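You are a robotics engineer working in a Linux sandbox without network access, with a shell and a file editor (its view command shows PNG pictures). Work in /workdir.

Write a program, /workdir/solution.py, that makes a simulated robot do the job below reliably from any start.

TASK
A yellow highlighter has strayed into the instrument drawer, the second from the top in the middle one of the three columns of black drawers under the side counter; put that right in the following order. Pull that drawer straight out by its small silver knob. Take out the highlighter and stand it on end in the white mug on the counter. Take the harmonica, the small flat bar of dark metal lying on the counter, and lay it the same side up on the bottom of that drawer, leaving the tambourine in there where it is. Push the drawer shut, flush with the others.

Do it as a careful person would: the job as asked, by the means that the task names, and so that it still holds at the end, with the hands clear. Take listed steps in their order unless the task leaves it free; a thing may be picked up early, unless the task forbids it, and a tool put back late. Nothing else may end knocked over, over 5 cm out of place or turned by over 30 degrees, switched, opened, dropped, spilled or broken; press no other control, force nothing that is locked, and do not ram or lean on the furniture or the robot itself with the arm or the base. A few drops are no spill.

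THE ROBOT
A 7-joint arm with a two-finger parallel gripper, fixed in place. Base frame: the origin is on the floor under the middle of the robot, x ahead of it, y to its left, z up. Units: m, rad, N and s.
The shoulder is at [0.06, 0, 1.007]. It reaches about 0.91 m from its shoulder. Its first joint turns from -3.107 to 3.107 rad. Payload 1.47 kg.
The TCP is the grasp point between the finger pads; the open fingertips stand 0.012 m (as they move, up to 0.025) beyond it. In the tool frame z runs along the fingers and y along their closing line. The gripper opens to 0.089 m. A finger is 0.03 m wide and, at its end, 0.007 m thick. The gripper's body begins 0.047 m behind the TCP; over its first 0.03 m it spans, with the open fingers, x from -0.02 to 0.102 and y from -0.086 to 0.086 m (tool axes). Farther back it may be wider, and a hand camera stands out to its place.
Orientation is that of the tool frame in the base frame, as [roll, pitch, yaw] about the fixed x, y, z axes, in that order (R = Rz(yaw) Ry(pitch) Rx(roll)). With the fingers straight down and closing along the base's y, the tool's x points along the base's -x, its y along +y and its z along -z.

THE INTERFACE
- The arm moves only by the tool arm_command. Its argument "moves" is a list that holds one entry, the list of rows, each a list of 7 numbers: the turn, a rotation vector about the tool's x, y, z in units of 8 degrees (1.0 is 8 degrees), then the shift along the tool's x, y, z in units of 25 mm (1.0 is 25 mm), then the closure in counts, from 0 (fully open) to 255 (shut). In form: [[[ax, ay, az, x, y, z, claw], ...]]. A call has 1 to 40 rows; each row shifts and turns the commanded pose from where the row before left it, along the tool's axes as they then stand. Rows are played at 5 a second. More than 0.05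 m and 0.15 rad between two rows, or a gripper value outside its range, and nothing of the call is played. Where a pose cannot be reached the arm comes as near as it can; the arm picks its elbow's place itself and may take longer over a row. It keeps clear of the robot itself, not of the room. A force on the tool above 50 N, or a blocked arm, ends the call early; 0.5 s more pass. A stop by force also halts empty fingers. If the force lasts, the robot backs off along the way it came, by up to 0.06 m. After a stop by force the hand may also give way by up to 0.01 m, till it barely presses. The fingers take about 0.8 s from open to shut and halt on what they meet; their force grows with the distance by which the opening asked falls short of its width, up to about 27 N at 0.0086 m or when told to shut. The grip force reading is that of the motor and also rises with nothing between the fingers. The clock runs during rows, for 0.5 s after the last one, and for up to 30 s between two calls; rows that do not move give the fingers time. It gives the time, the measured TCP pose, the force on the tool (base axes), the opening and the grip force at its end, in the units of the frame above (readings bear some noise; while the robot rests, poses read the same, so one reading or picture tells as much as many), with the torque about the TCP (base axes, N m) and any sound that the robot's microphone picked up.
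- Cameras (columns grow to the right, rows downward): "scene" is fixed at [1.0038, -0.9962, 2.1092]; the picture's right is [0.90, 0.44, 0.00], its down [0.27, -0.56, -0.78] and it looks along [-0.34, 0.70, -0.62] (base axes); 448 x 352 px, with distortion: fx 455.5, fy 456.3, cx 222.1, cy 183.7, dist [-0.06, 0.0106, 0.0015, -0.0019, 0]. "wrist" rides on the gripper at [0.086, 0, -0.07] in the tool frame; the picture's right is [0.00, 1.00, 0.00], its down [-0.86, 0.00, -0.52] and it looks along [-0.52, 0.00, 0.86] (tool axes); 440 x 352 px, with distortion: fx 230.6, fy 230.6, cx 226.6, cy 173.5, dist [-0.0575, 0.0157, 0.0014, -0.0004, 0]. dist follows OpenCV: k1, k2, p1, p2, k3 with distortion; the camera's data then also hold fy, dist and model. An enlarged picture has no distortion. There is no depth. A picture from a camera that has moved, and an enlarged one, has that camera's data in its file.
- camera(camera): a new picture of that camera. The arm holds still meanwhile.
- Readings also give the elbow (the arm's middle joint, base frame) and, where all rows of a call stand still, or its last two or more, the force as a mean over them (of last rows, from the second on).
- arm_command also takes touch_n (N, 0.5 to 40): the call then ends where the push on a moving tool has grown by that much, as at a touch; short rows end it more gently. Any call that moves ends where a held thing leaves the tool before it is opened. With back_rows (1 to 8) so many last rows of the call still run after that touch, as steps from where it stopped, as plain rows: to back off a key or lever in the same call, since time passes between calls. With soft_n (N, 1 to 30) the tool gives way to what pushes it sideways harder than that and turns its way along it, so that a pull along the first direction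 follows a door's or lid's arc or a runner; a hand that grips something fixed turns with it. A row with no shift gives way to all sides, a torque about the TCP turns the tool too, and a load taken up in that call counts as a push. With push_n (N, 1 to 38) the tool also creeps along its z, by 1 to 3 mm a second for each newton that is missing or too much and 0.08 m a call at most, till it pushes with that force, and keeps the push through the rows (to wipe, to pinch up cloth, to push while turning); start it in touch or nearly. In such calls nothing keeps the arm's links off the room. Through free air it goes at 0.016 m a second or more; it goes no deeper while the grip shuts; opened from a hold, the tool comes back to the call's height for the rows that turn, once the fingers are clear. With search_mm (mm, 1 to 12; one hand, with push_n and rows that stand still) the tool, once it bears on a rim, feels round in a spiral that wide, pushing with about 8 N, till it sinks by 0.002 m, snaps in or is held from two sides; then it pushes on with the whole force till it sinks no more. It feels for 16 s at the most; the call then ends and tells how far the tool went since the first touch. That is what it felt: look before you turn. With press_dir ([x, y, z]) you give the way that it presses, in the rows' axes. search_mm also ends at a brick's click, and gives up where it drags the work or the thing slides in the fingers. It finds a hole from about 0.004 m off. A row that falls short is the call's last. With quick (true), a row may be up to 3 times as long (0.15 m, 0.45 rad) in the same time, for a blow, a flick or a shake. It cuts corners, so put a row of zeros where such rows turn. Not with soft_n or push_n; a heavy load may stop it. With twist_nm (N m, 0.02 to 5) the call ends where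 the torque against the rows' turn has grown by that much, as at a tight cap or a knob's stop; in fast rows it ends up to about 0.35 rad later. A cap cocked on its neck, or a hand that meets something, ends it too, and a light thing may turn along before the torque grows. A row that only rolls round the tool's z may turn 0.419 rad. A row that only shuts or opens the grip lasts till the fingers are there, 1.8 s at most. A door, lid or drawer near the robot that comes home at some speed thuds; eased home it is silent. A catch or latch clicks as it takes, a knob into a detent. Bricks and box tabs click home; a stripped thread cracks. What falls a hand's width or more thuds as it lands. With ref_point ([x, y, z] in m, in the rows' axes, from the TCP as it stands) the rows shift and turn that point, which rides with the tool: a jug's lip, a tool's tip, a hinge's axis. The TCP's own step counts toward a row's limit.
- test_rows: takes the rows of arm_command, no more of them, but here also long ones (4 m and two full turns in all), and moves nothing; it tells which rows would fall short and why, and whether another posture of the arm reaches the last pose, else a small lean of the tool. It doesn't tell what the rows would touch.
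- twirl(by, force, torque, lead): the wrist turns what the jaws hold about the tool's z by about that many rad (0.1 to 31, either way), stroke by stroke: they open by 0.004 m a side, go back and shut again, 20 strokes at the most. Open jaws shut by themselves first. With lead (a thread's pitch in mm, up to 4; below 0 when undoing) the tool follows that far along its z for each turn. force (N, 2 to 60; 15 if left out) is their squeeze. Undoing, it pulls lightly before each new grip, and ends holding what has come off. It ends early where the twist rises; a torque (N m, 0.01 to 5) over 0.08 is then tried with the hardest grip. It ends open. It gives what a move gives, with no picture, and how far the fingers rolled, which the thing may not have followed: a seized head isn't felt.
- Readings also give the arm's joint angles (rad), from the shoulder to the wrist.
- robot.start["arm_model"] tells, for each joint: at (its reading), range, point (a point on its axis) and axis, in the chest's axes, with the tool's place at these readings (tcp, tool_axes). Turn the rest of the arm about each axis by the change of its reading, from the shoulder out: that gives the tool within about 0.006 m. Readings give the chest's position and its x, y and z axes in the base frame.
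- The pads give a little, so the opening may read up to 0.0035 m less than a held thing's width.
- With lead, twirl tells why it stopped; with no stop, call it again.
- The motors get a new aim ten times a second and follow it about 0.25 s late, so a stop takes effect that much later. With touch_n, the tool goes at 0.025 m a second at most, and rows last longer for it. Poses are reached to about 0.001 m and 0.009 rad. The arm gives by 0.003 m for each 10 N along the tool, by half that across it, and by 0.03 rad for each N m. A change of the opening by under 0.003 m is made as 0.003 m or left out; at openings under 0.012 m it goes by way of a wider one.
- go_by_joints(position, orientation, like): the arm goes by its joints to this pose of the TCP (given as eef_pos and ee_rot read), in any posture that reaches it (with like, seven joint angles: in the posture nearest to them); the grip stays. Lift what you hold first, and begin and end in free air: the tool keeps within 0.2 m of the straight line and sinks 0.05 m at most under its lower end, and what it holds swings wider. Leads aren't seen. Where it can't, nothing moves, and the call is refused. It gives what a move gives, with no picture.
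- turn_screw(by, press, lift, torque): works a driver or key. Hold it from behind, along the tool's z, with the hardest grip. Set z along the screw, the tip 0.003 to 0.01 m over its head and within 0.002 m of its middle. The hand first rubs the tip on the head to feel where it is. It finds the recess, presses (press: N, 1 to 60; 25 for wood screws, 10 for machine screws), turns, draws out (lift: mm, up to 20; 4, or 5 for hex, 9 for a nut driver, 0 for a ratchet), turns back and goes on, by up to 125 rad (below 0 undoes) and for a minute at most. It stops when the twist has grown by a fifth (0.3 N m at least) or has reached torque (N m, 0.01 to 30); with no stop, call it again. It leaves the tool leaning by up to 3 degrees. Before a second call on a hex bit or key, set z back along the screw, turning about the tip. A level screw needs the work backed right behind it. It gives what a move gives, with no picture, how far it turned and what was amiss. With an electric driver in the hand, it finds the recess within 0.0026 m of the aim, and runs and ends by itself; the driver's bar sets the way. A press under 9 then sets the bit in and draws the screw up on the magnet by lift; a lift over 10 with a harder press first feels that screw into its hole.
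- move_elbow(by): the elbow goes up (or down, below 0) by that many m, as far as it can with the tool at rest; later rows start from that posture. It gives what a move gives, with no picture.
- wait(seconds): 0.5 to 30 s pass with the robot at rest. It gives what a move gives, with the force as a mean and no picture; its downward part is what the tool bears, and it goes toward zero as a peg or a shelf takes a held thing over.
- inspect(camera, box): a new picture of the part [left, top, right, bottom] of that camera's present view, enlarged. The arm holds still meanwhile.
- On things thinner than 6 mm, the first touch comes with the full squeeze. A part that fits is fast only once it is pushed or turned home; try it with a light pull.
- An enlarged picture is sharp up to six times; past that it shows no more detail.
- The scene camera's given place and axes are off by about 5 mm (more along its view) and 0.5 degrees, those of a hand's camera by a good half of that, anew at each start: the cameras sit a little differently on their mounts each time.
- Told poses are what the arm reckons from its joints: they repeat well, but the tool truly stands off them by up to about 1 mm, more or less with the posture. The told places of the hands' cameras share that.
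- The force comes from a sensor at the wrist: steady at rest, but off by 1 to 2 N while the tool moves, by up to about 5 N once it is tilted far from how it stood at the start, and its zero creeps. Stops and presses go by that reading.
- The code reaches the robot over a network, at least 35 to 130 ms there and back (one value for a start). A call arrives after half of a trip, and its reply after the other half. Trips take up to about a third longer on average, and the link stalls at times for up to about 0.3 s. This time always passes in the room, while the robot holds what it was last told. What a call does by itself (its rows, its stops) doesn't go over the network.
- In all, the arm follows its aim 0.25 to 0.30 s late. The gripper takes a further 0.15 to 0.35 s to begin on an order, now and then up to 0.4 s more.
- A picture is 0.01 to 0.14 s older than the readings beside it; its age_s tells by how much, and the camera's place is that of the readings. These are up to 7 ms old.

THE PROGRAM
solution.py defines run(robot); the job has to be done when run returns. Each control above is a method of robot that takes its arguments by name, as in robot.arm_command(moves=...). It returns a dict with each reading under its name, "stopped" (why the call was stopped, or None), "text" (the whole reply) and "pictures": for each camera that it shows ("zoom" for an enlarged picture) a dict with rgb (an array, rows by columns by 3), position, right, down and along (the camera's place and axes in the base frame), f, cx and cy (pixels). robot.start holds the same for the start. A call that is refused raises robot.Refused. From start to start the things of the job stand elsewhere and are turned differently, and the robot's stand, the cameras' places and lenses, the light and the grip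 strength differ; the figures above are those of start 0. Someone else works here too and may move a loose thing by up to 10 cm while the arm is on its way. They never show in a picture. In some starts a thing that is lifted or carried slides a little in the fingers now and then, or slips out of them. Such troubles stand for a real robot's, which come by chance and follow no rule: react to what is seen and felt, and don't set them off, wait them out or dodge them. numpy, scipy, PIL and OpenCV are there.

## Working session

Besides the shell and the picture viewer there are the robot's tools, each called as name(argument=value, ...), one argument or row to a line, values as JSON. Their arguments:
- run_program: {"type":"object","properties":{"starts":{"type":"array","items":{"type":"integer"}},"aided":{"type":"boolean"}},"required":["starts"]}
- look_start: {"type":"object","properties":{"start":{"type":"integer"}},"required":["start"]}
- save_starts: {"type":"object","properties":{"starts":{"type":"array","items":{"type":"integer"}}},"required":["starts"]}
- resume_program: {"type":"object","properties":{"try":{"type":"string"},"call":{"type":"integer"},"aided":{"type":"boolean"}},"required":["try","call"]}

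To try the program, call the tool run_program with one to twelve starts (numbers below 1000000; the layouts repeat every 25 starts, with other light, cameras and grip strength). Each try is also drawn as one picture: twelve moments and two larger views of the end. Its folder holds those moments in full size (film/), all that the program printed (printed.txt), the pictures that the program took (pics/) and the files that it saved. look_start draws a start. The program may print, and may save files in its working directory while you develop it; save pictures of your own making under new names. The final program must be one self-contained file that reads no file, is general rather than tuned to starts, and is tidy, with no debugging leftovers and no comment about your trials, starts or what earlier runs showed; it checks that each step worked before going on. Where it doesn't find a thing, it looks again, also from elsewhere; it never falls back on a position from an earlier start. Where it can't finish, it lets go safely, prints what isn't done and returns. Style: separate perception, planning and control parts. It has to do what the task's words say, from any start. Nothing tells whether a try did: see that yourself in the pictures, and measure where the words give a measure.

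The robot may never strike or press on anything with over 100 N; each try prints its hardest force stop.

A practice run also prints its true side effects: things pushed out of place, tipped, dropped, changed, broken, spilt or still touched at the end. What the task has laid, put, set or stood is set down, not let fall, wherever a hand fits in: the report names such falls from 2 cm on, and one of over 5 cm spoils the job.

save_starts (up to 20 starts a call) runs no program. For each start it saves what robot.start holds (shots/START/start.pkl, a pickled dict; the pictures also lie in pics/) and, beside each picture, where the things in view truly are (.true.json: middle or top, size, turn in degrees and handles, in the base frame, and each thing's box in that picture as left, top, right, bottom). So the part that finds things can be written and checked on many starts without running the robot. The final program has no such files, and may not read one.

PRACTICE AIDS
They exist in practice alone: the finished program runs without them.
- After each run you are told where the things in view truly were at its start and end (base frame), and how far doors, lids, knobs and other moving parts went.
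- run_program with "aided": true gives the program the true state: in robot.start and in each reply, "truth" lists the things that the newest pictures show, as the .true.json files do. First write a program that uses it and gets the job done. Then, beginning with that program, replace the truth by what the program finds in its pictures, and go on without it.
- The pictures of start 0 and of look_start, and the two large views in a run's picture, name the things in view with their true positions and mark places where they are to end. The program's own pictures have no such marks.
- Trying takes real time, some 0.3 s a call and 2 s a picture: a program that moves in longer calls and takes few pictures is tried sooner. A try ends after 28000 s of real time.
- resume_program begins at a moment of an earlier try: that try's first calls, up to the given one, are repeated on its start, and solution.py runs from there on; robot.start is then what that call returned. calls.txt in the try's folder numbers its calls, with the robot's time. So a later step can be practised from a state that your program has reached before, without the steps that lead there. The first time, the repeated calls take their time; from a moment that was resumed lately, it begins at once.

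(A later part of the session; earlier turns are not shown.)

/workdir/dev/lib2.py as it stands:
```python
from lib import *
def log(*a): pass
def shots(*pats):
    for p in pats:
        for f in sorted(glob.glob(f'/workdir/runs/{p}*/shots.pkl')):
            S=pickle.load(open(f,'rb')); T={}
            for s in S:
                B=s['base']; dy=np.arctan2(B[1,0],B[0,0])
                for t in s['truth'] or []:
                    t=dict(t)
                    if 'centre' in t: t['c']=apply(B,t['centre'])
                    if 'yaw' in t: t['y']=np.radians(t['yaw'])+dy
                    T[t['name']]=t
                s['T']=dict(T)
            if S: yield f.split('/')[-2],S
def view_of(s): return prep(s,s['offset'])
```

```bash
cd /workdir; cat src/p4_job.py
```

```text
# ======================================================================================
# The job
# ======================================================================================

class Scout:
    """Moves the camera about until it has found a thing, and enters that in the world."""

    def __init__(self, arm, pilot, world):
        self.arm, self.pilot, self.world = arm, pilot, world
        self.eyes = Eyes(arm)
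        self.looks = {surface: deque(surface.looks) for surface in (COUNTER, DRAWER)}

    def find_the_cabinet(self):
        """Places the robot before the cabinet: roughly from where it stands, then from close by."""
        arm = self.arm
        arm.kinematics.place_base(np.linalg.inv(self.first_sight_of_cabinet()))
        mark(self, 'coarse')  #DEV
        arm.set_opening(FULL_OPENING)
        ways = front_ways()
        for _ in range(4):
            rough = self.pilot.setting()
            rough.room = rough.room.padded(0.025)
            way = self.pilot.reach(ways, rough, rough)
            if way is None:
                break
            self.eyes.snap()
            self.eyes.calibrate()
            cabinet = find_cabinet([self.eyes.view()], arm.base[:3, 3])
            if cabinet is not None:
                arm.kinematics.place_base(np.linalg.inv(cabinet) @ arm.base)
                mark(self, 'fine')  #DEV
                return
            ways = [other for other in ways if gap_between(other.chain[0], way.chain[0])[0] > 0.03]
        raise Trouble("the knobs do not show from before the cabinet")

    def first_sight_of_cabinet(self):
        """The cabinet's frame in the base frame. The hand may draw in and roll to show more of it."""
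        arm = self.arm
        views = [View(picture, np.eye(4)) for picture in arm.robot.start["pictures"].values()]
        drawn_in = shifted(arm.tool, -0.06 * unit(arm.tool[:3, 3] * (1, 1, 0)))
        for roll in (0, 0.7, -0.7, 1.4, -1.4, None):
            cabinet = find_cabinet(views[-4:], np.zeros(3))
            if cabinet is not None:
                return cabinet
            if roll is not None:
                arm.glide(drawn_in @ pose((0, 0, 0), turn(Z, roll)), touch_n=8)
                views += [View(arm.robot.camera(camera=name)["pictures"][name], np.eye(4))
                          for name in ("scene", "wrist")]
        raise Trouble("the drawers are nowhere to be seen")

    def views_of(self, surface):
        """Views of a surface from one side after another, beginning with the side that served last."""
        looks = self.looks[surface]
        for _ in range(len(looks)):
            if self.pilot.reach(look_ways(*looks[0])):
                yield self.eyes.look()
            looks.rotate(-1)

    def find_the_mug(self):
        """Finds the mug and its handle from two sides or more; gives the enlarged views of it."""
        self.world.mug = None
        feet, zooms = [], []
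        for view in self.views_of(COUNTER):
            foot, _ = find_mug(view, COUNTER.area)
            zoom = self.eyes.zoom(foot + Z * 0.05, 0.1)
            foot, plainness = find_mug(zoom, around(foot, 0.012))
            log('mug', foot, round(plainness, 2))  #DEV
            if plainness < 0.13:
                continue
            if feet and np.linalg.norm(foot - feet[-1]) > 0.01:
                feet, zooms = [], []
            feet.append(foot)
            zooms.append(zoom)
            if len(feet) > 1:
                foot = np.mean(feet, axis=0)
                handle_yaw, lead = find_handle(zooms, foot)
                log('handle', round(np.degrees(handle_yaw)), round(lead, 3))  #DEV
                if lead > 0.1 or len(feet) > 3:
                    self.world.mug = Mug(foot, handle_yaw)
                    mark(self, 'mug')  #DEV
                    return zooms
        raise Trouble("the mug is nowhere to be seen")

    def mug_is_there(self):
        """Whether the newest picture shows the mug where it is believed to stand."""
        known = self.world.mug.foot
        foot, plainness = find_mug(self.eyes.view(), around(known, 0.04))
        log('mug there', (foot - known) * 1000, round(plainness, 2))  #DEV
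        return plainness > 0.07 and np.linalg.norm(foot - known) < 0.008

    def mug_is_filled(self):
        """Whether the highlighter's top shows over the mug: from here, or else from two sides."""
        self.world.mug_filled = True
        view = self.eyes.look()
        views = [view] if self.mug_is_there() else self.find_the_mug()
        yellow = min(yellow_over_mug(view, self.world.mug) for view in views)
        log('yellow', round(yellow * 1e6))  #DEV
        self.world.mug_filled = yellow > 6e-5
        return self.world.mug_filled

    def find_the_tambourine(self):
        self.world.tambourine = None
        for view in self.views_of(DRAWER):
            centre, plainness = find_tambourine(view, ((-0.11, -0.08), (0.09, 0.08)))
            log('tambourine', centre, round(plainness, 2))  #DEV
            if plainness > 0.25:
                self.world.tambourine = centre
                return
        raise Trouble("the tambourine does not show in the open drawer")

    def spot(self, kind, view, area, ground):
        """The bar that fits a view best within an area, and how plainly; other things are left out."""
        if ground == COUNTER_Z:
            hulls = [grid(*[np.linspace(*span, 4) for span in spans]) for spans in COUNTER_THINGS]
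            hulls += mug_hull(self.world.mug)
        else:
            hulls = [tambourine_hull(self.world.tambourine)]
        for hull in hulls:
            view.hide(hull)
        return kind.find(view, area, ground)

    def find_bar_on(self, surface, kind):
        """The bar as it lies on a surface, or None if it shows from no side."""
        self.world.bars.pop(kind, None)
        for view in self.views_of(surface):
            bar, _ = self.spot(kind, view, surface.area, surface.ground)
            if bar:
                zoom = self.eyes.zoom(bar.centre, 0.085)
                bar, plainness = self.spot(kind, zoom, around(bar.centre, 0.03), surface.ground)
                log(kind.name, bar, round(plainness, 2))  #DEV
                if plainness > kind.plain + 0.04:
                    self.world.bars[kind] = bar
                    mark(self, kind.name)  #DEV
                    return bar
        return None

    def find_bar(self, kind, likely):
        """Looks for a bar on the surface where it is likely to be, then on the other."""
        bar = self.find_bar_on(likely, kind) or self.find_bar_on(DRAWER if likely is COUNTER else COUNTER, kind)
        if not bar:
            raise Trouble(f"the {kind.name} is nowhere to be seen")
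        return bar

    def bar_is_there(self, kind):
        """Whether a new picture shows a bar where it is believed to lie; makes that place more exact."""
        known = self.world.bars.pop(kind)
        bar, plainness = self.spot(kind, self.eyes.look(), around(known.centre, 0.04), known.ground)
        log('bar there', bar and ((bar.centre - known.centre) * 1000, round(np.degrees(bar.yaw - known.yaw))), round(plainness, 2))  #DEV
        if (plainness < kind.plain or np.linalg.norm(bar.centre - known.centre) > 0.01
                or abs(np.sin(bar.yaw - known.yaw)) > 0.15):
            self.looks[surface_under(self.arm.tool)].rotate(-1)
            return False
        self.world.bars[kind] = replace(bar, yaw=known.yaw + np.arctan(np.tan(bar.yaw - known.yaw)))
        mark(self, kind.name)  #DEV
        return True


class Job:
    """The steps of the task. Each one checks its result, and raises Trouble where it has to give up."""

    TRIES = 6
    KNOB_WIDTH, KNOB_OPENING = 0.016, 0.04
    ARM_GIVE = 0.00015  # sideways, in metres for each newton

    def __init__(self, robot):
        self.arm, self.world = Arm(robot), World()
        self.pilot = Pilot(self.arm, self.world)
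        self.scout = Scout(self.arm, self.pilot, self.world)

    # ---- The steps ---------------------------------------------------------------------

    def look_round(self):
        self.scout.find_the_cabinet()
        self.scout.find_the_mug()
        if not self.scout.find_bar_on(COUNTER, HARMONICA):
            raise Trouble("the harmonica does not show on the counter")

    def open_the_drawer(self):
        self.slide_drawer(DRAWER_TRAVEL)
        if self.world.out < DRAWER_TRAVEL - 0.015:
            raise Trouble("the drawer does not come out all the way")
        self.scout.find_the_tambourine()

    def stand_highlighter_in_mug(self):
        errand = self.errand(HIGHLIGHTER, END_HOLDS, lambda load: mug_ways(self.world.mug, load.held))
        for _ in range(self.TRIES):
            try:
                self.pick_up(errand)
                if not self.stand_in_mug():
                    self.lay_out(errand)
            except Slip as slip:
                self.draw_back_after(slip)
            if surface_under(self.arm.tool) is COUNTER and self.scout.mug_is_filled():
                return
        raise Trouble("the highlighter does not get into the mug")

    def lay_harmonica_in_drawer(self):
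        errand = self.errand(HARMONICA, MIDDLE_HOLDS, lambda load: lay_ways(load, DRAWER))
        for _ in range(self.TRIES):
            try:
                self.pick_up(errand)
                self.lay_down(DRAWER)
                if self.scout.find_bar_on(DRAWER, HARMONICA):
                    return
            except Slip as slip:
                self.draw_back_after(slip)
        raise Trouble("the harmonica does not get into the drawer")

    def shut_the_drawer(self):
        self.world.tambourine = None
        self.world.bars.clear()
        self.slide_drawer(0)
        if self.world.out > 0.004:
            raise Trouble(f"the drawer stops {self.world.out * 1000:.0f} mm short of shut")
        self.pilot.reach(front_ways())

    # ---- The drawer --------------------------------------------------------------------

    def slide_drawer(self, goal):
        """Takes the knob and eases the drawer to its stop, which is so far out."""
        arm, leans = self.arm, [0.55, 0.7, 0.85, 1.0]
        for _ in range(self.TRIES):
            way = self.face_the_knob(goal, leans)
            rest = arm.force
            arm.glide(shifted(way.chain[1], -0.015 * way.chain[1][:3, 2]), step=0.012)
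            arm.feel(way.chain[1], 5)
            slid = arm.grip(self.KNOB_WIDTH) and self.draw_knob(goal, rest)
            arm.set_opening(self.KNOB_OPENING)
            arm.glide(shifted(arm.tool, -0.06 * arm.tool[:3, 2]), step=0.015)
            if slid:
                return
        raise Trouble("the fingers get no hold on the knob")

    def face_the_knob(self, goal, leans):
        """Goes before the knob, at another lean if it does not show; gives the way to it as it is seen."""
        world = self.world
        self.arm.set_opening(self.KNOB_OPENING)
        setting = Setting(world.solids(with_drawer=False), self.KNOB_OPENING)
        while way := self.pilot.reach(knob_ways(np.array([-world.out, 0, KNOB_Z]), world.out - goal, leans), setting):
            knob, plainness = find_knob(self.scout.eyes.look(), world.out)
            log('knob', (knob + X * world.out) * 1000, round(plainness, 2))  #DEV
            if plainness > 0.3:
                if abs(knob[0] + world.out) > 0.02:
                    world.out = float(np.clip(-knob[0], 0, DRAWER_TRAVEL))
                return knob_ways(np.array([-world.out, knob[1], KNOB_Z]), world.out - goal, [way.detail])[0]
            leans.remove(way.detail)
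        raise Trouble("the knob does not show or is out of reach")

    def draw_knob(self, goal, rest):
        """Slides the held knob to the stop in stages, giving way to sideways pushes; False if it slips."""
        arm, world = self.arm, self.world
        grasp, out = arm.tool, world.out
        outward = np.sign(goal - DRAWER_TRAVEL / 2)
        near = goal - outward * 0.006
        stages = np.linspace(out, near, 2 + int(abs(near - out) / 0.065))[1:]
        for aim, touch, step in [(stage, 15, 0.005) for stage in stages] + [(goal + outward * 0.008, 5, 0.0007)]:
            place = arm.tool[:3, 3] + self.ARM_GIVE * (arm.force - rest)
            place[0] = grasp[0, 3] + out - aim
            stopped = arm.feel(pose(place, grasp[:3, :3]), touch, step)
            if arm.opening < arm.EMPTY:
                return False
            world.out = out + grasp[0, 3] - arm.tool[0, 3]
            if stopped:
                break
        log('out', world.out, stopped)  #DEV
        return True

    # ---- The bars ----------------------------------------------------------------------

    def errand(self, kind, holds, final_ways):
        return Errand(self.pilot.planner, self.world, kind, holds, final_ways)

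    def pick_up(self, errand):
        """Takes a bar by a hold that serves its errand; one that offers none is first laid out anew."""
        kind = errand.kind
        for _ in range(self.TRIES):
            if kind not in self.world.bars:
                self.scout.find_bar(kind, surface_under(self.arm.tool))
            if way := self.go_to_bar(kind, errand.holds, errand.serves):
                if self.take(kind, way):
                    return
            elif way := self.go_to_bar(kind, MIDDLE_HOLDS):
                if self.take(kind, way):
                    self.lay_out(errand)
            else:
                raise Trouble(f"the hand cannot get at the {kind.name}")
        raise Trouble(f"the fingers get no hold on the {kind.name}")

    def go_to_bar(self, kind, holds, wanted=None):
        """Goes over a bar with the fingers set for it; gives the way down, or None if there is none."""
        for skew, play in GRASP_STYLES:
            setting = Setting(self.world.solids(), kind.size[1] + play)
            choices = self.pilot.choices(grasp_ways(self.world.bars[kind], skew, holds), setting, wanted=wanted)
            if choices:
                self.arm.set_opening(setting.opening)
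                if way := self.pilot.go(choices, setting):
                    log('grasp', skew, play, way.detail[:3, 3], way.detail[2, 0].round(2))  #DEV
                    return way
        return None

    def take(self, kind, way):
        """Goes down a way to a bar, if that still lies there, and lifts it; tells whether that worked."""
        arm, bars = self.arm, self.world.bars
        planned = bars[kind].frame
        if not self.scout.bar_is_there(kind):
            return False
        correction = bars[kind].frame @ np.linalg.inv(planned)
        way = self.pilot.onward([replace(way, chain=[correction @ tool for tool in way.chain])], self.pilot.setting())
        if way is None:
            return False
        del bars[kind]
        above, grasp = way.chain
        opening = arm.opening
        arm.glide(above)
        touched = arm.feel(grasp, 4)
        if gap_between(arm.tool, grasp)[0] < 0.005:
            if touched:
                arm.glide(shifted(arm.tool, Z * 0.0015))
            if arm.grip(kind.size[1]):
                arm.load = Load(kind, way.detail)
            else:
                arm.set_opening(opening)
        arm.glide(above, step=0.012)
        return arm.load is not None

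    def lower(self, target):
        """Lowers the load till it rests on something; gives how far above the target that is."""
        arm = self.arm
        if not arm.feel(shifted(target, Z * 0.008), 3):
            arm.feel(shifted(target, -Z * 0.012), 2.5, 0.0012)
        log('lowered', (arm.tool[:3, 3] - target[:3, 3]) * 1000)  #DEV
        return arm.tool[2, 3] - target[2, 3]

    def stand_in_mug(self):
        """Stands the held highlighter in the mug and lets go; False if it is not held well enough for that."""
        arm, scout, world, load = self.arm, self.scout, self.world, self.arm.load
        for _ in range(self.TRIES):
            if not self.pilot.reach(mug_ways(world.mug, load.held), world.setting_for(load)):
                break
            scout.eyes.snap()
            load.held = find_held_highlighter(scout.eyes.hand_view(), load.held)
            mark(scout, 'held')  #DEV
            if scout.mug_is_there():
                way = self.pilot.onward(mug_ways(world.mug, load.held), world.setting_for(load))
                if way is None:
                    continue
                look, over, _ = way.chain
                arm.glide(look, over, step=0.015)
                if self.lower(way.detail) < 0.018:
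                    arm.release()
                arm.glide(over, look, step=0.012)
                if arm.load is None:
                    return True
            scout.find_the_mug()
        return False

    def lay_down(self, surface, **options):
        """Lays the load flat on a surface by touch, lets go and lifts the hand."""
        arm, load = self.arm, self.arm.load
        for _ in range(3):
            way = self.pilot.reach(lay_ways(load, surface), self.world.setting_for(load), **options)
            if way is None:
                break
            lying = way.detail.frame @ np.linalg.inv(load.held)
            left = self.lower(lying)
            if left < 0.035:
                if left > 0.004:
                    arm.feel(lying, 9, 0.0015)  # it hangs aslant, and this levels it between the pads
                arm.release()
                self.world.bars[load.kind] = way.detail
            arm.glide(way.chain[0])
            if arm.load is None:
                return
            if surface is DRAWER:
                self.scout.find_the_tambourine()
            else:
                self.scout.find_the_mug()
        raise Trouble(f"there is no place to lay the {load.kind.name}")

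    def lay_out(self, errand):
        """Lays the load on the counter where it can be taken in a better way."""
        self.lay_down(COUNTER, wanted=errand.offers_hold, enough=4)

    def draw_back_after(self, slip):
        """Lifts the empty hand off whatever has fallen under it."""
        print(f"Trying again: {slip}.")
        way = self.pilot.onward([Way([self.arm.tool, shifted(self.arm.tool, Z * 0.05)])], self.pilot.setting())
        if way:
            self.arm.glide(way.chain[1], step=0.012)

    def let_go(self):
        """Sets down what the hand still holds, wherever that can be done."""
        arm = self.arm
        for surface in (COUNTER, DRAWER):
            if arm.load:
                with suppress(Trouble):
                    self.lay_down(surface)
        if arm.load and arm.feel(shifted(arm.tool, -Z * 0.4), 3):
            arm.release()
            arm.glide(shifted(arm.tool, Z * 0.05))


def run(robot):
    job = Job(robot)
    steps = (("find the drawers, the mug and the harmonica", job.look_round),
             ("pull the drawer out", job.open_the_drawer),
             ("stand the highlighter in the mug", job.stand_highlighter_in_mug),
             ("lay the harmonica in the drawer", job.lay_harmonica_in_drawer),
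             ("push the drawer shut", job.shut_the_drawer))
    for number, (_, step) in enumerate(steps):
        log('=====', _)  #DEV
        try:
            step()
        except (Trouble, robot.Refused) as trouble:
            with suppress(Trouble, robot.Refused):
                job.let_go()
            print(f"Stopped, as {trouble}. Not done: {'; '.join(name for name, _ in steps[number:])}.")
            return
    print("Done: the highlighter stands in the mug, and the harmonica lies in the shut drawer.")
```

```bash
cd /workdir; sed -n 1,290p src/p1_perception.py
```

```text
# ======================================================================================
# Perception
# ======================================================================================

class View:
    """A picture with its camera, placed in the working frame."""

    def __init__(self, picture, base, offset=0):
        self.rgb = np.asarray(picture["rgb"], np.float32)
        self.grey = self.rgb.mean(2)
        self.size = np.array(self.grey.shape[::-1])
        self.position = apply(base, picture["position"]) + offset
        self.axes = np.array([picture["right"], picture["down"], picture["along"]]) @ base[:3, :3].T
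        self.focal = np.array([picture["f"], picture.get("fy", picture["f"])])
        self.middle = np.array([picture["cx"], picture["cy"]])
        self.distortion = np.array(picture.get("dist", np.zeros(5)), float)
        self.free = np.ones(self.grey.shape, np.uint8)  # 0 where something known is in the way
        self.layers = {}

    def distort(self, flat):
        k1, k2, p1, p2, k3 = self.distortion
        x, y = flat[..., 0], flat[..., 1]
        r2 = np.minimum(x * x + y * y, 2.0)
        gain = 1 + r2 * (k1 + r2 * (k2 + r2 * k3))
        return np.stack([x * gain + 2 * p1 * x * y + p2 * (r2 + 2 * x * x),
                         y * gain + 2 * p2 * x * y + p1 * (r2 + 2 * y * y)], -1)

    def pixels(self, points):
        """Where points show in the picture; those behind the camera fall far outside it."""
        seen = (np.asarray(points, float) - self.position) @ self.axes.T
        flat = np.clip(seen[..., :2] / np.maximum(seen[..., 2:], 1e-4), -3, 3)
        return self.distort(flat) * self.focal + self.middle

    def rays(self, pixels):
        flat = target = (np.asarray(pixels, float) - self.middle) / self.focal
        for _ in range(10):
            flat = flat + target - self.distort(flat)
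        return unit(flat @ self.axes[:2] + self.axes[2])

    def on_level(self, pixels, height):
        """The points at a given height that pixels show."""
        rays = self.rays(pixels)
        return self.position + rays * (height - self.position[2]) / rays[..., 2:]

    def holds(self, pixels, border=0):
        return ((pixels >= border) & (pixels <= self.size - 1 - border)).all(-1)

    def sample(self, layer, pixels):
        """The values of a layer of this picture at any pixels."""
        return ndimage.map_coordinates(layer, [pixels[..., 1], pixels[..., 0]], order=1, mode="nearest")

    def pixel_size(self, point):
        """The length that one pixel spans at a point."""
        return np.linalg.norm(point - self.position) / self.focal[0]

    def region(self, points):
        """The pixels that a convex thing with these points covers."""
        covered = np.zeros(self.grey.shape, np.uint8)
        points = points[(points - self.position) @ self.axes[2] > 0.02]
        if len(points):
            cv2.fillConvexPoly(covered, cv2.convexHull(self.pixels(points).round().astype(np.int32)), 1)
        return covered > 0

    def hide(self, points):
        """Leaves out of account what lies behind a convex thing with these points."""
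        self.free[self.region(points)] = 0

    def hide_balls(self, balls):
        """The same for a thing that is covered by balls (x, y, z, radius)."""
        spokes = unit(grid(*[(-1, 0, 1)] * 3) + 1e-9)
        self.hide((balls[:, None, :3] + spokes * balls[:, None, 3:]).reshape(-1, 3))

    def yellowness(self, blur):
        """How surely (0 to 1) each pixel shows the highlighter's yellow, blurred over so many pixels."""
        blur = max(round(2 * blur) / 2, 0.7)
        if blur not in self.layers:
            red, green, blue = np.moveaxis(cv2.GaussianBlur(self.rgb, (0, 0), 0.7), -1, 0)
            purity = (np.minimum(red, green) - blue) / (np.maximum(red, green) + 15)
            self.layers[blur] = cv2.GaussianBlur(np.clip((purity - 0.26) / 0.14, 0, 1), (0, 0), blur)
        return self.layers[blur]

    def edges(self, blur, slack):
        """For each of 12 directions across an edge, how plainly (0 to 1) one runs within slack pixels."""
        if (blur, slack) not in self.layers:
            tones = cv2.GaussianBlur(np.log(self.rgb + 40), (0, 0), blur) * (2.5 * blur)
            down, right = np.gradient(tones, axis=(0, 1))
            xx, xy, yy = (right * right).mean(2), (right * down).mean(2), (down * down).mean(2)
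            disc = cv2.getStructuringElement(cv2.MORPH_ELLIPSE, (2 * slack + 1,) * 2)
            layers = []
            for angle in np.arange(12) * np.pi / 12:
                aligned = (xx - yy) * float(np.cos(2 * angle)) + 2 * xy * float(np.sin(2 * angle))
                step = np.sqrt(np.maximum(0, aligned - 0.5 * (xx + yy)) * 2)
                layers.append(cv2.dilate(step / (step + 0.08), disc))
            self.layers[blur, slack] = np.array(layers)
        return self.layers[blur, slack]

    def edge_support(self, points, tangents, blur, slack=0):
        """How plainly an edge shows along each piece of a line, and whether that piece is in sight."""
        pixels = self.pixels(points)
        run = self.pixels(points + 0.001 * tangents) - pixels
        direction = np.round(np.arctan2(run[..., 0], -run[..., 1]) * 12 / np.pi).astype(int) % 12
        column, row = np.moveaxis(np.clip(pixels, 0, self.size - 1.001), -1, 0)
        left, top = column.astype(int), row.astype(int)
        layers, u, v = self.edges(blur, slack), column - left, row - top
        support = ((1 - v) * ((1 - u) * layers[direction, top, left] + u * layers[direction, top, left + 1])
                   + v * ((1 - u) * layers[direction, top + 1, left] + u * layers[direction, top + 1, left + 1]))
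        return support, self.holds(pixels, 1) & (self.free[top, left] > 0)


def edge_score(view, outline, tolerance):
    """How well outlines lie on edges: 0 for none or out of sight, below 0 for plainly not there.

    An outline is (points, tangents, weights); the tolerance is in metres.
    """
    points, tangents, weights = outline
    pixel = view.pixel_size(points.reshape(-1, 3).mean(0))
    blur = float(np.clip(np.round(2 * 0.0008 / pixel) / 2, 1, 3))
    support, in_sight = view.edge_support(points, tangents, blur, int(min(tolerance / pixel, 12)))
    return (in_sight * (weights * support - 0.3 * np.maximum(weights, 0))).sum(-1) / np.maximum(weights, 0).sum(-1)


def best_fit(score, seeds, steps):
    """The parameters with the highest score(parameters, tolerance), and that score.

    The seeds lie about the steps apart; the first of these is a length. The best distinct seeds
    each climb on ever finer steps.
    """
    seeds, steps = np.asarray(seeds, float), np.asarray(steps, float)
    scores = np.concatenate([score(part, 0.6 * steps[0])
                             for part in np.array_split(seeds, 1 + len(seeds) // 3000)])
    climbers = []
    for seed in seeds[np.argsort(-scores)[:600]]:
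        if len(climbers) < 16 and all((np.abs(seed - other) > 1.1 * steps).any() for other in climbers):
            climbers.append(seed)
    climbers = np.array(climbers)
    moves = np.array(list(itertools.product((0, -1, 1), repeat=len(steps))))
    for fineness in (1, 0.5, 0.5, 0.25, 0.25, 0.25, 0.12, 0.12, 0.12, 0.06, 0.06, 0.06):
        trials = climbers[:, None] + moves * steps * fineness
        scores = score(trials.reshape(-1, len(steps)), 0.5 * fineness * steps[0]).reshape(len(trials), -1)
        climbers = trials[np.arange(len(trials)), scores.argmax(1)]
    scores = score(climbers, 0)
    best_fit.rival = max([sc for c, sc in zip(climbers, scores) if np.linalg.norm((c - climbers[scores.argmax()])[:2]) > 0.03] + [-1])  #DEV
    return climbers[scores.argmax()], scores.max()


def grid(*axes):
    return np.stack(np.meshgrid(*axes, indexing="ij"), -1).reshape(-1, len(axes))


def around(place, reach):
    """The square area that reaches so far round a place."""
    return place[:2] - reach, place[:2] + reach


def spots_in(area, step):
    """Places that cover an area, given as two opposite corners."""
    return [np.arange(low, high + step / 2, step) for low, high in zip(*area)]


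# ---- The hand camera -----------------------------------------------------------------

# Edges of a wide-open finger that stand out against the room, as (from, to) in the tool frame.
FINGER_EDGES = (
    ((-0.015, 0.0444, -0.022), (-0.015, 0.0444, 0.008)),
    ((-0.012, 0.0444, 0.0112), (0.012, 0.0444, 0.0112)),
    ((0.015, 0.047, 0.0115), (0.015, 0.0505, 0.0115)),
    ((0.015, 0.0522, -0.002), (0.015, 0.0522, 0.009)),
    ((0.015, 0.0532, -0.022), (0.015, 0.0532, -0.008)),
)


def camera_offset(views):
    """How far the hand camera sits from its told place, by views (in the tool frame) of the open fingers."""
    lines = np.array([np.linspace(*edge, 8) * (1, side, 1) for edge in FINGER_EDGES for side in (-1, 1)])
    points, tangents = lines.reshape(-1, 3), np.repeat(unit(lines[:, 1] - lines[:, 0]), 8, axis=0)

    def score(offsets, tolerance):
        outline = points - offsets[:, None], tangents, np.ones(len(points))
        return sum(edge_score(view, outline, tolerance) for view in views) - 200 * (offsets ** 2).sum(1)

    offset, plainness = best_fit(score, grid(*[np.arange(-0.009, 0.0091, 0.0015)] * 3), [0.0015] * 3)
    camera_offset.plain = plainness / len(views)  #DEV
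    return offset if plainness > 0.15 * len(views) else np.zeros(3)


# ---- The mug -------------------------------------------------------------------------

def mug_outline(view, feet):
    """The rim's two edges, the sides and the near edge of the base, for mugs at these places."""
    feet = np.column_stack([feet, np.full(len(feet), COUNTER_Z)])[:, None]
    toward = view.position - feet
    bearing = np.arctan2(toward[..., 1], toward[..., 0])
    flank = np.arccos(np.minimum(1, MUG_RADIUS / np.linalg.norm(toward[..., :2], axis=-1)))
    circle, rise = np.arange(20) * np.pi / 10, np.linspace(0.015, 0.08, 6)
    parts = [(bearing + circle, MUG_RADIUS, MUG_HEIGHT - 0.0015, False),
             (bearing + circle, MUG_RADIUS - MUG_WALL, MUG_HEIGHT - 0.0015, False),
             (bearing + flank * np.linspace(-0.8, 0.8, 7), MUG_RADIUS - 0.001, 0.002, False),
             (bearing + flank + 0 * rise, MUG_RADIUS, rise, True),
             (bearing - flank + 0 * rise, MUG_RADIUS, rise, True)]
    points, tangents = [], []
    for angles, radius, height, upright in parts:
        outward = np.stack([np.cos(angles), np.sin(angles), 0 * angles], -1)
        points.append(feet + outward * radius + np.multiply.outer(height, Z))
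        tangents.append(Z + 0 * outward if upright else np.cross(Z, outward))
    points, tangents = np.concatenate(points, 1), np.concatenate(tangents, 1)
    return points, tangents, np.ones(points.shape[:2])


def handle_outline(view, foot, yaws):
    """The two edges of the handle's bow as the camera sees them, less what the mug's body hides."""
    bow, wide, tall, thick = np.linspace(-1.25, 1.25, 12)[:, None], 0.031, 0.032, 0.0125
    outward = np.column_stack([np.cos(yaws), np.sin(yaws), 0 * yaws])[:, None]
    middle = foot + outward * (0.04 + wide * np.cos(bow)) + Z * (0.0515 + tall * np.sin(bow))
    tangents = unit(-outward * wide * np.sin(bow) + Z * tall * np.cos(bow))
    across = thick / 2 * unit(np.cross(tangents, middle - view.position))
    points = np.concatenate([middle + across, middle - across], 1)
    sight = points[..., None, :] + unit(view.position - points)[..., None, :] * np.arange(0.01, 0.15, 0.005)[:, None]
    inside = ((np.linalg.norm((sight - foot)[..., :2], axis=-1) < MUG_RADIUS + 0.004)
              & (sight[..., 2] < COUNTER_Z + MUG_HEIGHT + 0.004))
    return points, np.concatenate([tangents, tangents], 1), np.where(inside.any(-1), 1e-6, 1.0)


def find_mug(view, area):
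    """The middle of the base of the mug that stands in an area of the counter, and how plainly it shows."""
    place, plainness = best_fit(lambda feet, tolerance: edge_score(view, mug_outline(view, feet), tolerance),
                                grid(*spots_in(area, 0.007)), (0.007, 0.007))
    return np.append(place, COUNTER_Z), plainness


def find_handle(views, foot):
    """The yaw of the mug's handle, and by how much that yaw fits better than any far from it."""
    yaws, scores = np.radians(np.arange(0, 360, 3)), 0
    for view in views:
        outline = handle_outline(view, foot, yaws)
        scores = scores + (edge_score(view, outline, 0.001) + 0.07) * outline[2].mean(1)
    scores = ndimage.gaussian_filter1d(scores, 1, mode="wrap")
    yaw = yaws[scores.argmax()]
    return yaw, scores.max() - scores[np.cos(yaws - yaw) < 0.8].max()


def mug_hull(mug):
    """Two convex sets of points: the mug's body and its handle."""
    rim = np.array([level(angle) for angle in np.arange(16) * np.pi / 8]) * (MUG_RADIUS + 0.004)
    outward, side = level(mug.handle_yaw), level(mug.handle_yaw + np.pi / 2)
    handle = [outward * reach + side * half + Z * height for half in (-0.01, 0.01) for reach, height in
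              ((MUG_RADIUS, 0.01), (MUG_RADIUS, 0.09), (MUG_HANDLE_REACH, 0.03), (MUG_HANDLE_REACH, 0.075))]
    return mug.foot + np.vstack([rim, rim + Z * (MUG_HEIGHT + 0.002)]), mug.foot + np.array(handle)


# ---- The harmonica -------------------------------------------------------------------

# Its edges: (axis that they lie across, how far out, how high, places along them, weights). The weights
# hold where that side faces away from the camera, is seen edge-on, and faces it. Edges round the
# harmonica and past its ends count against it.
ACROSS, ALONG, PAST = np.linspace(-0.009, 0.009, 4), np.linspace(-0.04, 0.04, 9), (-0.07, -0.061, 0.061, 0.07)
HARMONICA_EDGES = (
    (0, 0.049, 0.006, ACROSS, (1.5, 1.5, 1.5)),
    (0, 0.051, -0.005, ACROSS, (0, 0, 1)),
    (0, 0.063, 0.0, ACROSS, (-0.8, -0.8, -0.8)),
    (1, 0.0115, 0.009, ALONG, (1, 0, 0)),
    (1, 0.0135, 0.005, ALONG, (0, 1, 1)),
    (1, 0.0135, -0.005, ALONG, (0, 0, 0.7)),
    (1, 0.022, 0.009, ALONG, (-0.4, -0.4, 0)),
    (1, 0.022, -0.01, ALONG, (0, 0, -0.4)),
    (1, 0.0115, 0.009, PAST, (-1.5, 0, 0)),
    (1, 0.0135, 0.003, PAST, (0, -1.5, -1.5)),
)


def harmonica_outline(view, frames):
    """The edges of the covers and of the comb between them, for each of the harmonica's frames."""
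    eye = np.einsum("nab,na->nb", frames[:, :3, :3], view.position - frames[:, :3, 3])
    points, tangents, weights = [], [], []
    for (axis, out, height, spread, (away, edge_on, toward)), sign in itertools.product(HARMONICA_EDGES, (-1, 1)):
        normal, tangent = sign * np.eye(3)[axis], np.eye(3)[1 - axis]
        slope = (eye @ normal - HARMONICA_SIZE[axis] / 2) / eye[:, 2].clip(0.01)
        weight = np.interp(slope, (-0.45, -0.15, 0, 0.2), (away, edge_on, edge_on, toward))
        points.append(normal * out + Z * height + np.outer(spread, tangent))
        tangents.append(np.tile(tangent, (len(spread), 1)))
        weights.append(np.outer(weight, np.ones(len(spread))))
    rotations = frames[:, :3, :3].transpose(0, 2, 1)
    return (np.vstack(points) @ rotations + frames[:, None, :3, 3], np.vstack(tangents) @ rotations,
            np.hstack(weights))


def lying_frames(places, height):
    """The frames of things that lie level at these (x, y, yaw)."""
    frames = np.tile(np.eye(4), (len(places), 1, 1))
    frames[:, :3, :3] = Rotation.from_rotvec(np.outer(places[:, 2], Z)).as_matrix()
    frames[:, :2, 3], frames[:, 2, 3] = places[:, :2], height
```

```bash
cd /workdir; sed -n 290,550p src/p1_perception.py; cat dev/sum.py; cat dev/t26.py
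```

```text
    frames[:, :2, 3], frames[:, 2, 3] = places[:, :2], height
    return frames


def find_harmonica(view, area, ground):
    """The harmonica whose middle lies in an area at the ground's height, and how plainly it shows."""
    height = ground + HARMONICA_SIZE[2] / 2

    def score(places, tolerance):
        return edge_score(view, harmonica_outline(view, lying_frames(places, height)), tolerance)

    seeds = grid(*spots_in(area, 0.008), np.arange(16) * np.pi / 16)
    (x, y, yaw), plainness = best_fit(score, seeds, (0.008, 0.008, np.pi / 16))
    return Bar(np.array([x, y, height]), yaw, HARMONICA_SIZE), plainness


# ---- The highlighter and the tambourine ----------------------------------------------

LABEL_ENDS = (-0.049, 0.0095)  # of the white label, along the highlighter toward its cap


def highlighter_score(view, frames, tolerance):
    """How well the highlighter's yellow ends, its white label and its sides fit each of its frames."""
    half, radius = HIGHLIGHTER_SIZE[0] / 2, HIGHLIGHTER_SIZE[1] / 2
    along = np.arange(-half - 0.009, half + 0.01, 0.002)
    axis = frames[:, None, :3, 0]
    middles = frames[:, None, :3, 3] + along[:, None] * axis
    side = unit(np.cross(axis, view.position - middles))
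    front = np.cross(side, axis)
    yellow = (np.abs(along) < half) & ((along < LABEL_ENDS[0]) | (along > LABEL_ENDS[1]))
    layer = view.yellowness(tolerance / view.pixel_size(frames[:, :3, 3].mean(0)))

    def agreement(points, expected):
        pixels = view.pixels(points)
        in_sight = view.holds(pixels) & (view.sample(view.free, pixels) > 0)
        return (in_sight * view.sample(layer, pixels) * np.where(expected, 1, -1)).sum(-1) / yellow.sum()

    colour = agreement(middles + radius * front, yellow)
    colour += sum(agreement(middles + sign * (radius + 0.003 + tolerance) * side, False) for sign in (-1, 1)) / 2
    sides = np.concatenate([(middles + sign * radius * side)[:, 6:-6:3] for sign in (-1, 1)], 1)
    return 0.5 * colour + edge_score(view, (sides, axis, np.ones(sides.shape[1])), tolerance)


def find_highlighter(view, area, ground):
    """The highlighter that lies in an area, its yaw toward the cap, and how plainly it shows."""
    height = ground + HIGHLIGHTER_SIZE[2] / 2
    places = view.on_level(np.argwhere(view.yellowness(0) * view.free > 0.8)[:, ::-1], height)[:, :2]
    places = places[((places > np.subtract(area[0], 0.06)) & (places < np.add(area[1], 0.06))).all(1)]
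    if len(places) < 12:
        return None, 0
    caps = np.unique(np.round(places / 0.006), axis=0) * 0.006
    seeds = [(*(cap - 0.035 * level(yaw)[:2]), yaw) for cap in caps for yaw in np.arange(40) * np.pi / 20]
    (x, y, yaw), plainness = best_fit(
        lambda lying, tolerance: highlighter_score(view, lying_frames(lying, height), tolerance),
        seeds, (0.006, 0.006, 0.1))
    return Bar(np.array([x, y, height]), yaw, HIGHLIGHTER_SIZE), plainness


def pivoted(held, changes):
    """A held thing's frames after it has slid (along the tool's x and z) and pivoted between the pads."""
    changes = np.atleast_2d(changes)
    moves = np.tile(np.eye(4), (len(changes), 1, 1))
    moves[:, :3, :3] = Rotation.from_rotvec(np.outer(changes[:, 2], Y)).as_matrix()
    pinch = 0.02 * Z
    moves[:, :3, 3] = pinch - moves[:, :3, :3] @ pinch + np.outer(changes[:, 0], X) + np.outer(changes[:, 1], Z)
    return moves @ held


def find_held_highlighter(view, held):
    """The held highlighter's frame, from a view in the tool frame; the old one if the view fits none.

    The camera looks along the gap between the pads, so each row of the picture cuts across the
    highlighter. The width of yellow in it tells which part that is and how far away.
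    """
    half, radius = HIGHLIGHTER_SIZE[0] / 2, HIGHLIGHTER_SIZE[1] / 2
    rows, middle = np.arange(2, view.size[1] - 2, 2), int(view.pixels(0.02 * Z)[0])
    rays = view.rays(np.column_stack([np.full(len(rows), middle), rows]))
    pixel_angles = np.linalg.norm(view.rays(np.column_stack([np.full(len(rows), middle + 1), rows])) - rays, axis=1)
    widths = view.yellowness(0)[rows, middle - 40:middle + 41].sum(1) * pixel_angles
    if (widths > 0.05).sum() < 12:
        return held

    def misfit(changes, ramp):
        frames = pivoted(held, changes)
        eye = np.einsum("nab,na->nb", frames[:, :3, :3], view.position - frames[:, :3, 3])
        sight = rays @ frames[:, :3, :3]
        closing = np.maximum(1e-3, -sight[..., 2] * np.sign(eye[:, 2:]))
        reach = np.abs(eye[:, 2:]) / closing
        on_axis, on_skin = (eye[:, :1] + (reach - depth / closing) * sight[..., 0] for depth in (0, radius))
        inside = np.minimum(half - np.minimum(np.abs(on_axis), np.abs(on_skin)),
                            np.maximum(LABEL_ENDS[0] - on_skin, on_skin - LABEL_ENDS[1]))
        expected = np.clip(0.5 + inside / (0.001 + 2 * ramp), 0, 1) * 2 * radius / np.maximum(reach, 0.02)
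        return np.sqrt(np.abs(expected - widths) + 0.002).mean(1) - np.sqrt(0.002)

    def score(changes, tolerance):
        return -misfit(changes, tolerance) - 0.004 * np.linalg.norm(changes / (0.01, 0.01, 0.2), axis=1) ** 0.7

    seeds = grid(np.arange(-0.03, 0.031, 0.003), np.arange(-0.009, 0.013, 0.003), np.arange(-1.5, 1.51, 0.06))
    change, _ = best_fit(score, seeds, (0.003, 0.003, 0.06))
    log('held change', change, misfit(change, 0)[0].round(3))  #DEV
    return pivoted(held, change)[0] if misfit(change, 0)[0] < 0.06 else held


def yellow_over_mug(view, mug):
    """The area (in square metres) of yellow that shows where the top of a highlighter in the mug is."""
    ring = np.array([level(angle) for angle in np.arange(12) * np.pi / 6])
    corners = mug.foot + np.vstack([ring * 0.035 + Z * MUG_HEIGHT, ring * 0.055 + Z * 0.135])
    return (view.yellowness(0)[view.region(corners)] > 0.5).sum() * view.pixel_size(mug.foot + Z * 0.12) ** 2


def circle_outline(centres, radius, normal):
    first = unit(np.cross(normal, Y))
    spokes = np.array([turn(normal, angle) @ first for angle in np.arange(36) * np.pi / 18])
    return centres[:, None] + radius * spokes, np.cross(normal, spokes), np.ones(len(spokes))


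def find_tambourine(view, area):
    """The middle of the tambourine's skin, and how plainly it shows."""
    height, radius = DRAWER_FLOOR_Z + TAMBOURINE_HEIGHT - 0.004, TAMBOURINE_RADIUS - 0.005

    def score(places, tolerance):
        centres = np.column_stack([places, np.full(len(places), height)])
        return edge_score(view, circle_outline(centres, radius, Z), tolerance)

    return best_fit(score, grid(*spots_in(area, 0.008)), (0.008, 0.008))


def tambourine_hull(centre):
    rim = np.array([level(angle) for angle in np.arange(24) * np.pi / 12]) * (TAMBOURINE_RADIUS + 0.008)
    return np.append(centre, DRAWER_FLOOR_Z) + np.vstack([rim, rim + Z * TAMBOURINE_HEIGHT])


@dataclass(frozen=True)
class Kind:
    """One of the two bars that the job moves, and how it is told in a view."""
    name: str
    size: tuple
    find: object
    plain: float  # the least plainness that counts as seeing it


HIGHLIGHTER = Kind("highlighter", HIGHLIGHTER_SIZE, find_highlighter, 0.65)
HARMONICA = Kind("harmonica", HARMONICA_SIZE, find_harmonica, 0.1)


# ---- The cabinet ---------------------------------------------------------------------

KNOBS = np.array([(-0.005, y, z) for y in (-COLUMN_PITCH, 0, COLUMN_PITCH) for z in KNOB_HEIGHTS])


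def specks(view):
    """The pixels of small bright spots on a black ground, which is how the knobs show."""
    smooth = ndimage.gaussian_filter(view.grey, 0.7)
    offsets = np.hypot(*np.mgrid[-8:9, -8:9])
    ring = (offsets > 5.5) & (offsets < 7)
    ground = ndimage.percentile_filter(smooth, 85, footprint=ring)
    rise = smooth - ground
    peaks = (smooth == ndimage.maximum_filter(smooth, 9)) & (ground < 0.25 * np.percentile(smooth, 97))
    found = np.argwhere(peaks & (rise > 8 + 0.4 * ground))
    found = found[np.argsort(-rise[tuple(found.T)] / (10 + ground[tuple(found.T)]))][:40]
    pixels = []
    for row, column in found:
        rows, columns = slice(max(row - 4, 0), row + 5), slice(max(column - 4, 0), column + 5)
        weights = np.clip(smooth[rows, columns] - ground[row, column] - 0.15 * rise[row, column], 0, 25)
        pixels.append(np.array(ndimage.center_of_mass(weights))[::-1] + (columns.start, rows.start))
    return np.reshape(pixels, (-1, 2))


def find_knob(view, out):
    """The place of the drawer's knob, seen from close by, and how plainly it shows."""
    expected = np.array([-out, 0, KNOB_Z])

    def score(shifts, tolerance):
        outline = circle_outline(expected + shifts, 0.008, unit(view.position - expected))
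        return edge_score(view, outline, tolerance) - 2 * np.abs(shifts[:, 0]) - 20 * np.abs(shifts[:, 2])

    seeds = grid(np.arange(-0.04, 0.041, 0.004), np.arange(-0.02, 0.021, 0.002), [0])
    shift, plainness = best_fit(score, seeds, (0.002, 0.002, 0.002))
    return expected + shift, plainness


def placed(points, frames):
    """Points of the cabinet under each of several level frames (x, y, yaw)."""
    x, y, yaw = np.moveaxis(np.asarray(frames)[..., None], -2, 0)
    cos, sin = np.cos(yaw), np.sin(yaw)
    px, py, pz = points.T
    return np.stack([x + cos * px - sin * py, y + sin * px + cos * py, pz + 0 * x], -1)


def cabinet_guesses(views, spots, robot):
    """The frames (x, y, yaw) that put two of the spots on knobs of different columns."""
    feet = np.concatenate([view.on_level(pixels, height)[:, :2]
                           for view, pixels in zip(views, spots) for height in KNOB_HEIGHTS])
    feet = feet[np.linalg.norm(feet - robot, axis=1) < 1.5]
    guesses = []
    for right, left in itertools.permutations(feet, 2):
        span = np.linalg.norm(left - right)
        columns = round(span / COLUMN_PITCH)
        if columns in (1, 2) and abs(span - columns * COLUMN_PITCH) < 0.04:
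            along = (left - right) / span
            inward = np.array([along[1], -along[0]])
            if inward @ (right - robot) > 0.2:
                for offset in (0,) if columns == 2 else (-0.5, 0.5):
                    middle = (left + right) / 2 + along * offset * COLUMN_PITCH
                    guesses.append((*middle, np.arctan2(inward[1], inward[0])))
    return np.reshape(guesses, (-1, 3))


def find_cabinet(views, robot):
    """The cabinet's frame from the grid of its knobs, or None where the views leave doubt.

    It is sure only of a grid whose place in the row of columns is beyond doubt: knobs of both
    outer columns show, or the black fronts end where that grid says that they do.
    """
    spots = [specks(view) for view in views]
    guesses = cabinet_guesses(views, spots, robot[:2])
    if not len(guesses):
        return None
    seen = [(view, pixels) for view, pixels in zip(views, spots) if len(pixels)]

    def misses(frames):
        """For each view and knob, the angle from the knob to the nearest spot, as a vector."""
        result = []
        for view, pixels in seen:
            apart = (view.pixels(placed(KNOBS, frames))[..., None, :] - pixels) / view.focal
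            nearest = np.linalg.norm(apart, axis=-1).argmin(-1)
            result.append(np.take_along_axis(apart, nearest[..., None, None], -2)[..., 0, :])
        return np.stack(result, -3)

    def hits(frames):
        return np.maximum(0, 1 - (misses(frames) ** 2).sum(-1) / 0.025 ** 2)

    def fit(frame):
        for _ in range(2):
            matched = hits(frame) > 0
            frame = optimize.least_squares(lambda f: misses(f)[matched].ravel(), frame,
                                           loss="soft_l1", f_scale=0.006).x
        return frame

    def merit(frame):
        unseen = hits(frame).reshape(len(seen), 3, -1).sum((0, 2)) < 1.5
        fronts = grid([FRONT_X], np.linspace(-0.55, 0.55, 12), (0.3, 0.4, 0.5))[np.repeat(unseen, 12)]
        pale = 0
        for view in views:
            pixels = view.pixels(placed(fronts, frame))
            pale += (view.holds(pixels) & (view.sample(view.grey, pixels) > 0.22 * np.percentile(view.grey, 97))).sum()
        return hits(frame).sum() - 0.25 * pale

    best = max((fit(guess) for guess in guesses[np.argsort(-hits(guesses).sum((1, 2)))[:12]]), key=merit)
    sideways = np.array([-np.sin(best[2]), np.cos(best[2]), 0]) * COLUMN_PITCH
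    lead = merit(best) - max(merit(best + sideways), merit(best - sideways))
    log('cab', (hits(best) > 0).reshape(-1, 3, 4).sum(2).tolist(), round(merit(best), 1), round(lead, 1), [len(s) for s in spots])  #DEV
    if hits(best).sum() < 4 or lead < 1.5:
        return None
    return pose((*best[:2], 0), turn(Z, best[2]))


import sys,glob,re,numpy as np
for pat in sys.argv[1:]:
  for d in sorted(glob.glob(f'/workdir/runs/{pat}*')):
    try: L=open(d+'/log.txt').read().split('\n')
    except FileNotFoundError: continue
    num=lambda l:[float(x) for x in re.findall(r'-?\d+\.?\d*(?:e-?\d+)?',l.replace('np.float64','').replace('array',''))]
    def f(prefix): return [num(l[len(prefix):]) for l in L if l.startswith(prefix)]
    o=[d.split('/')[-1][4:]]
    for e in f('ERR fine'): o.append(f'cab {e[0]:.0f},{e[1]:.0f},{e[2]}')
    o.append('mug '+'/'.join(f'{e[-1]:.2f}' for e in f('mug [')))
    o.append('han '+'/'.join(f'{e[-1]:.2f}' for e in f('handle')))
    for k in ('mug','highlighter','held','harmonica'):
        E=f('ERR '+k)
        if E: o.append('E'+k[:4]+' '+'/'.join(f'{np.linalg.norm(e[:-1]):.0f},{abs(e[-1]):.0f}' for e in E))
    o.append('H '+'/'.join(f'{e[-1]:.2f}' for e in f('harmonica ')))
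    o.append('there '+'/'.join(f'{e[-1]:.2f}' for e in f('bar there')+f('mug there')))
    o.append('chg '+'/'.join(f'{e[0]*1e3:.0f},{e[1]*1e3:.0f},{np.degrees(e[2]):.0f}' for e in f('held change')))
    o.append('low '+'/'.join(f'{e[-1]:.0f}' for e in f('lowered')))
    o.append('grasp '+'/'.join(f'{e[0]},{e[2]*1e3:.0f},{e[-1]}' for e in f('grasp')[1:]))
    o.append('out '+'/'.join(f'{e[0]*1e3:.1f}' for e in f('out')))
    o.append(f"go {sum(l.startswith('go ') for l in L)} rt {sum(l.startswith(' route') for l in L)} none {sum(l.startswith(' route None') or l.startswith('go 0') for l in L)} cpu {f('cpu')[-1][0]:.0f}" if f('cpu') else 'NOEND')
    odd=set(re.sub(r'\d+','#',l.split('] ')[-1])[:70] for l in L if l.startswith('   t=') and not l.rstrip().endswith(']') and 'changed by as much' not in l)|set(l[l.rindex("['"):][:90] for l in L if l.startswith('   t=') and "['" in l)
    print(' '.join(o).replace('0.','.'),*odd)
from lib2 import *
r,S=next(shots('015_start9')); st,_=start_of(9)
K=Kinematics(st); K.place_base(S[-1]['base']); P=Planner(K)
q=np.array([-1.8,-0.82,2.22,1.23,0.55,0.99,0.21]); T=K.tcp(q)[0]; print(T[:3,3]*1000)
w=World(.26,tmug(S[-1]),True,np.array([-.026,-.06]))
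bar=tharm(S[-1]); way=min(grasp_ways(bar,.35,MIDDLE_HOLDS),key=lambda x:sum(gap_between(x.chain[0],T))); load=Load(HARMONICA,way.detail)
se=w.setting_for(load); tr=Setting(w.solids(),.028,load)
t=time.time(); ch=P.choices(lay_ways(load,DRAWER),se,q); print(len(ch),time.time()-t); np.set_printoptions(precision=2)
for a,b in ch[:8]: print(round(a.cost,2),b)
for places in (carry_places(T,ch[0][0].chain[0]),None):
    t=time.time(); print([ (lambda r:r and len(r[1]))(P.route(q,ch,se,tr,places)) for i in range(8)],time.time()-t)
spare=P.transit_spare(q,np.array([x.chain[0] for x,_ in ch]),tr)
for stops in (2,3,4,6):
    for loose in (.3,.6,1,1.4):
        t=time.time(); print(stops,loose,[round(float(P.try_routes(q,ch,se,spare,None,stops,loose)[0]),1) for i in range(6)],round(time.time()-t,1))
```

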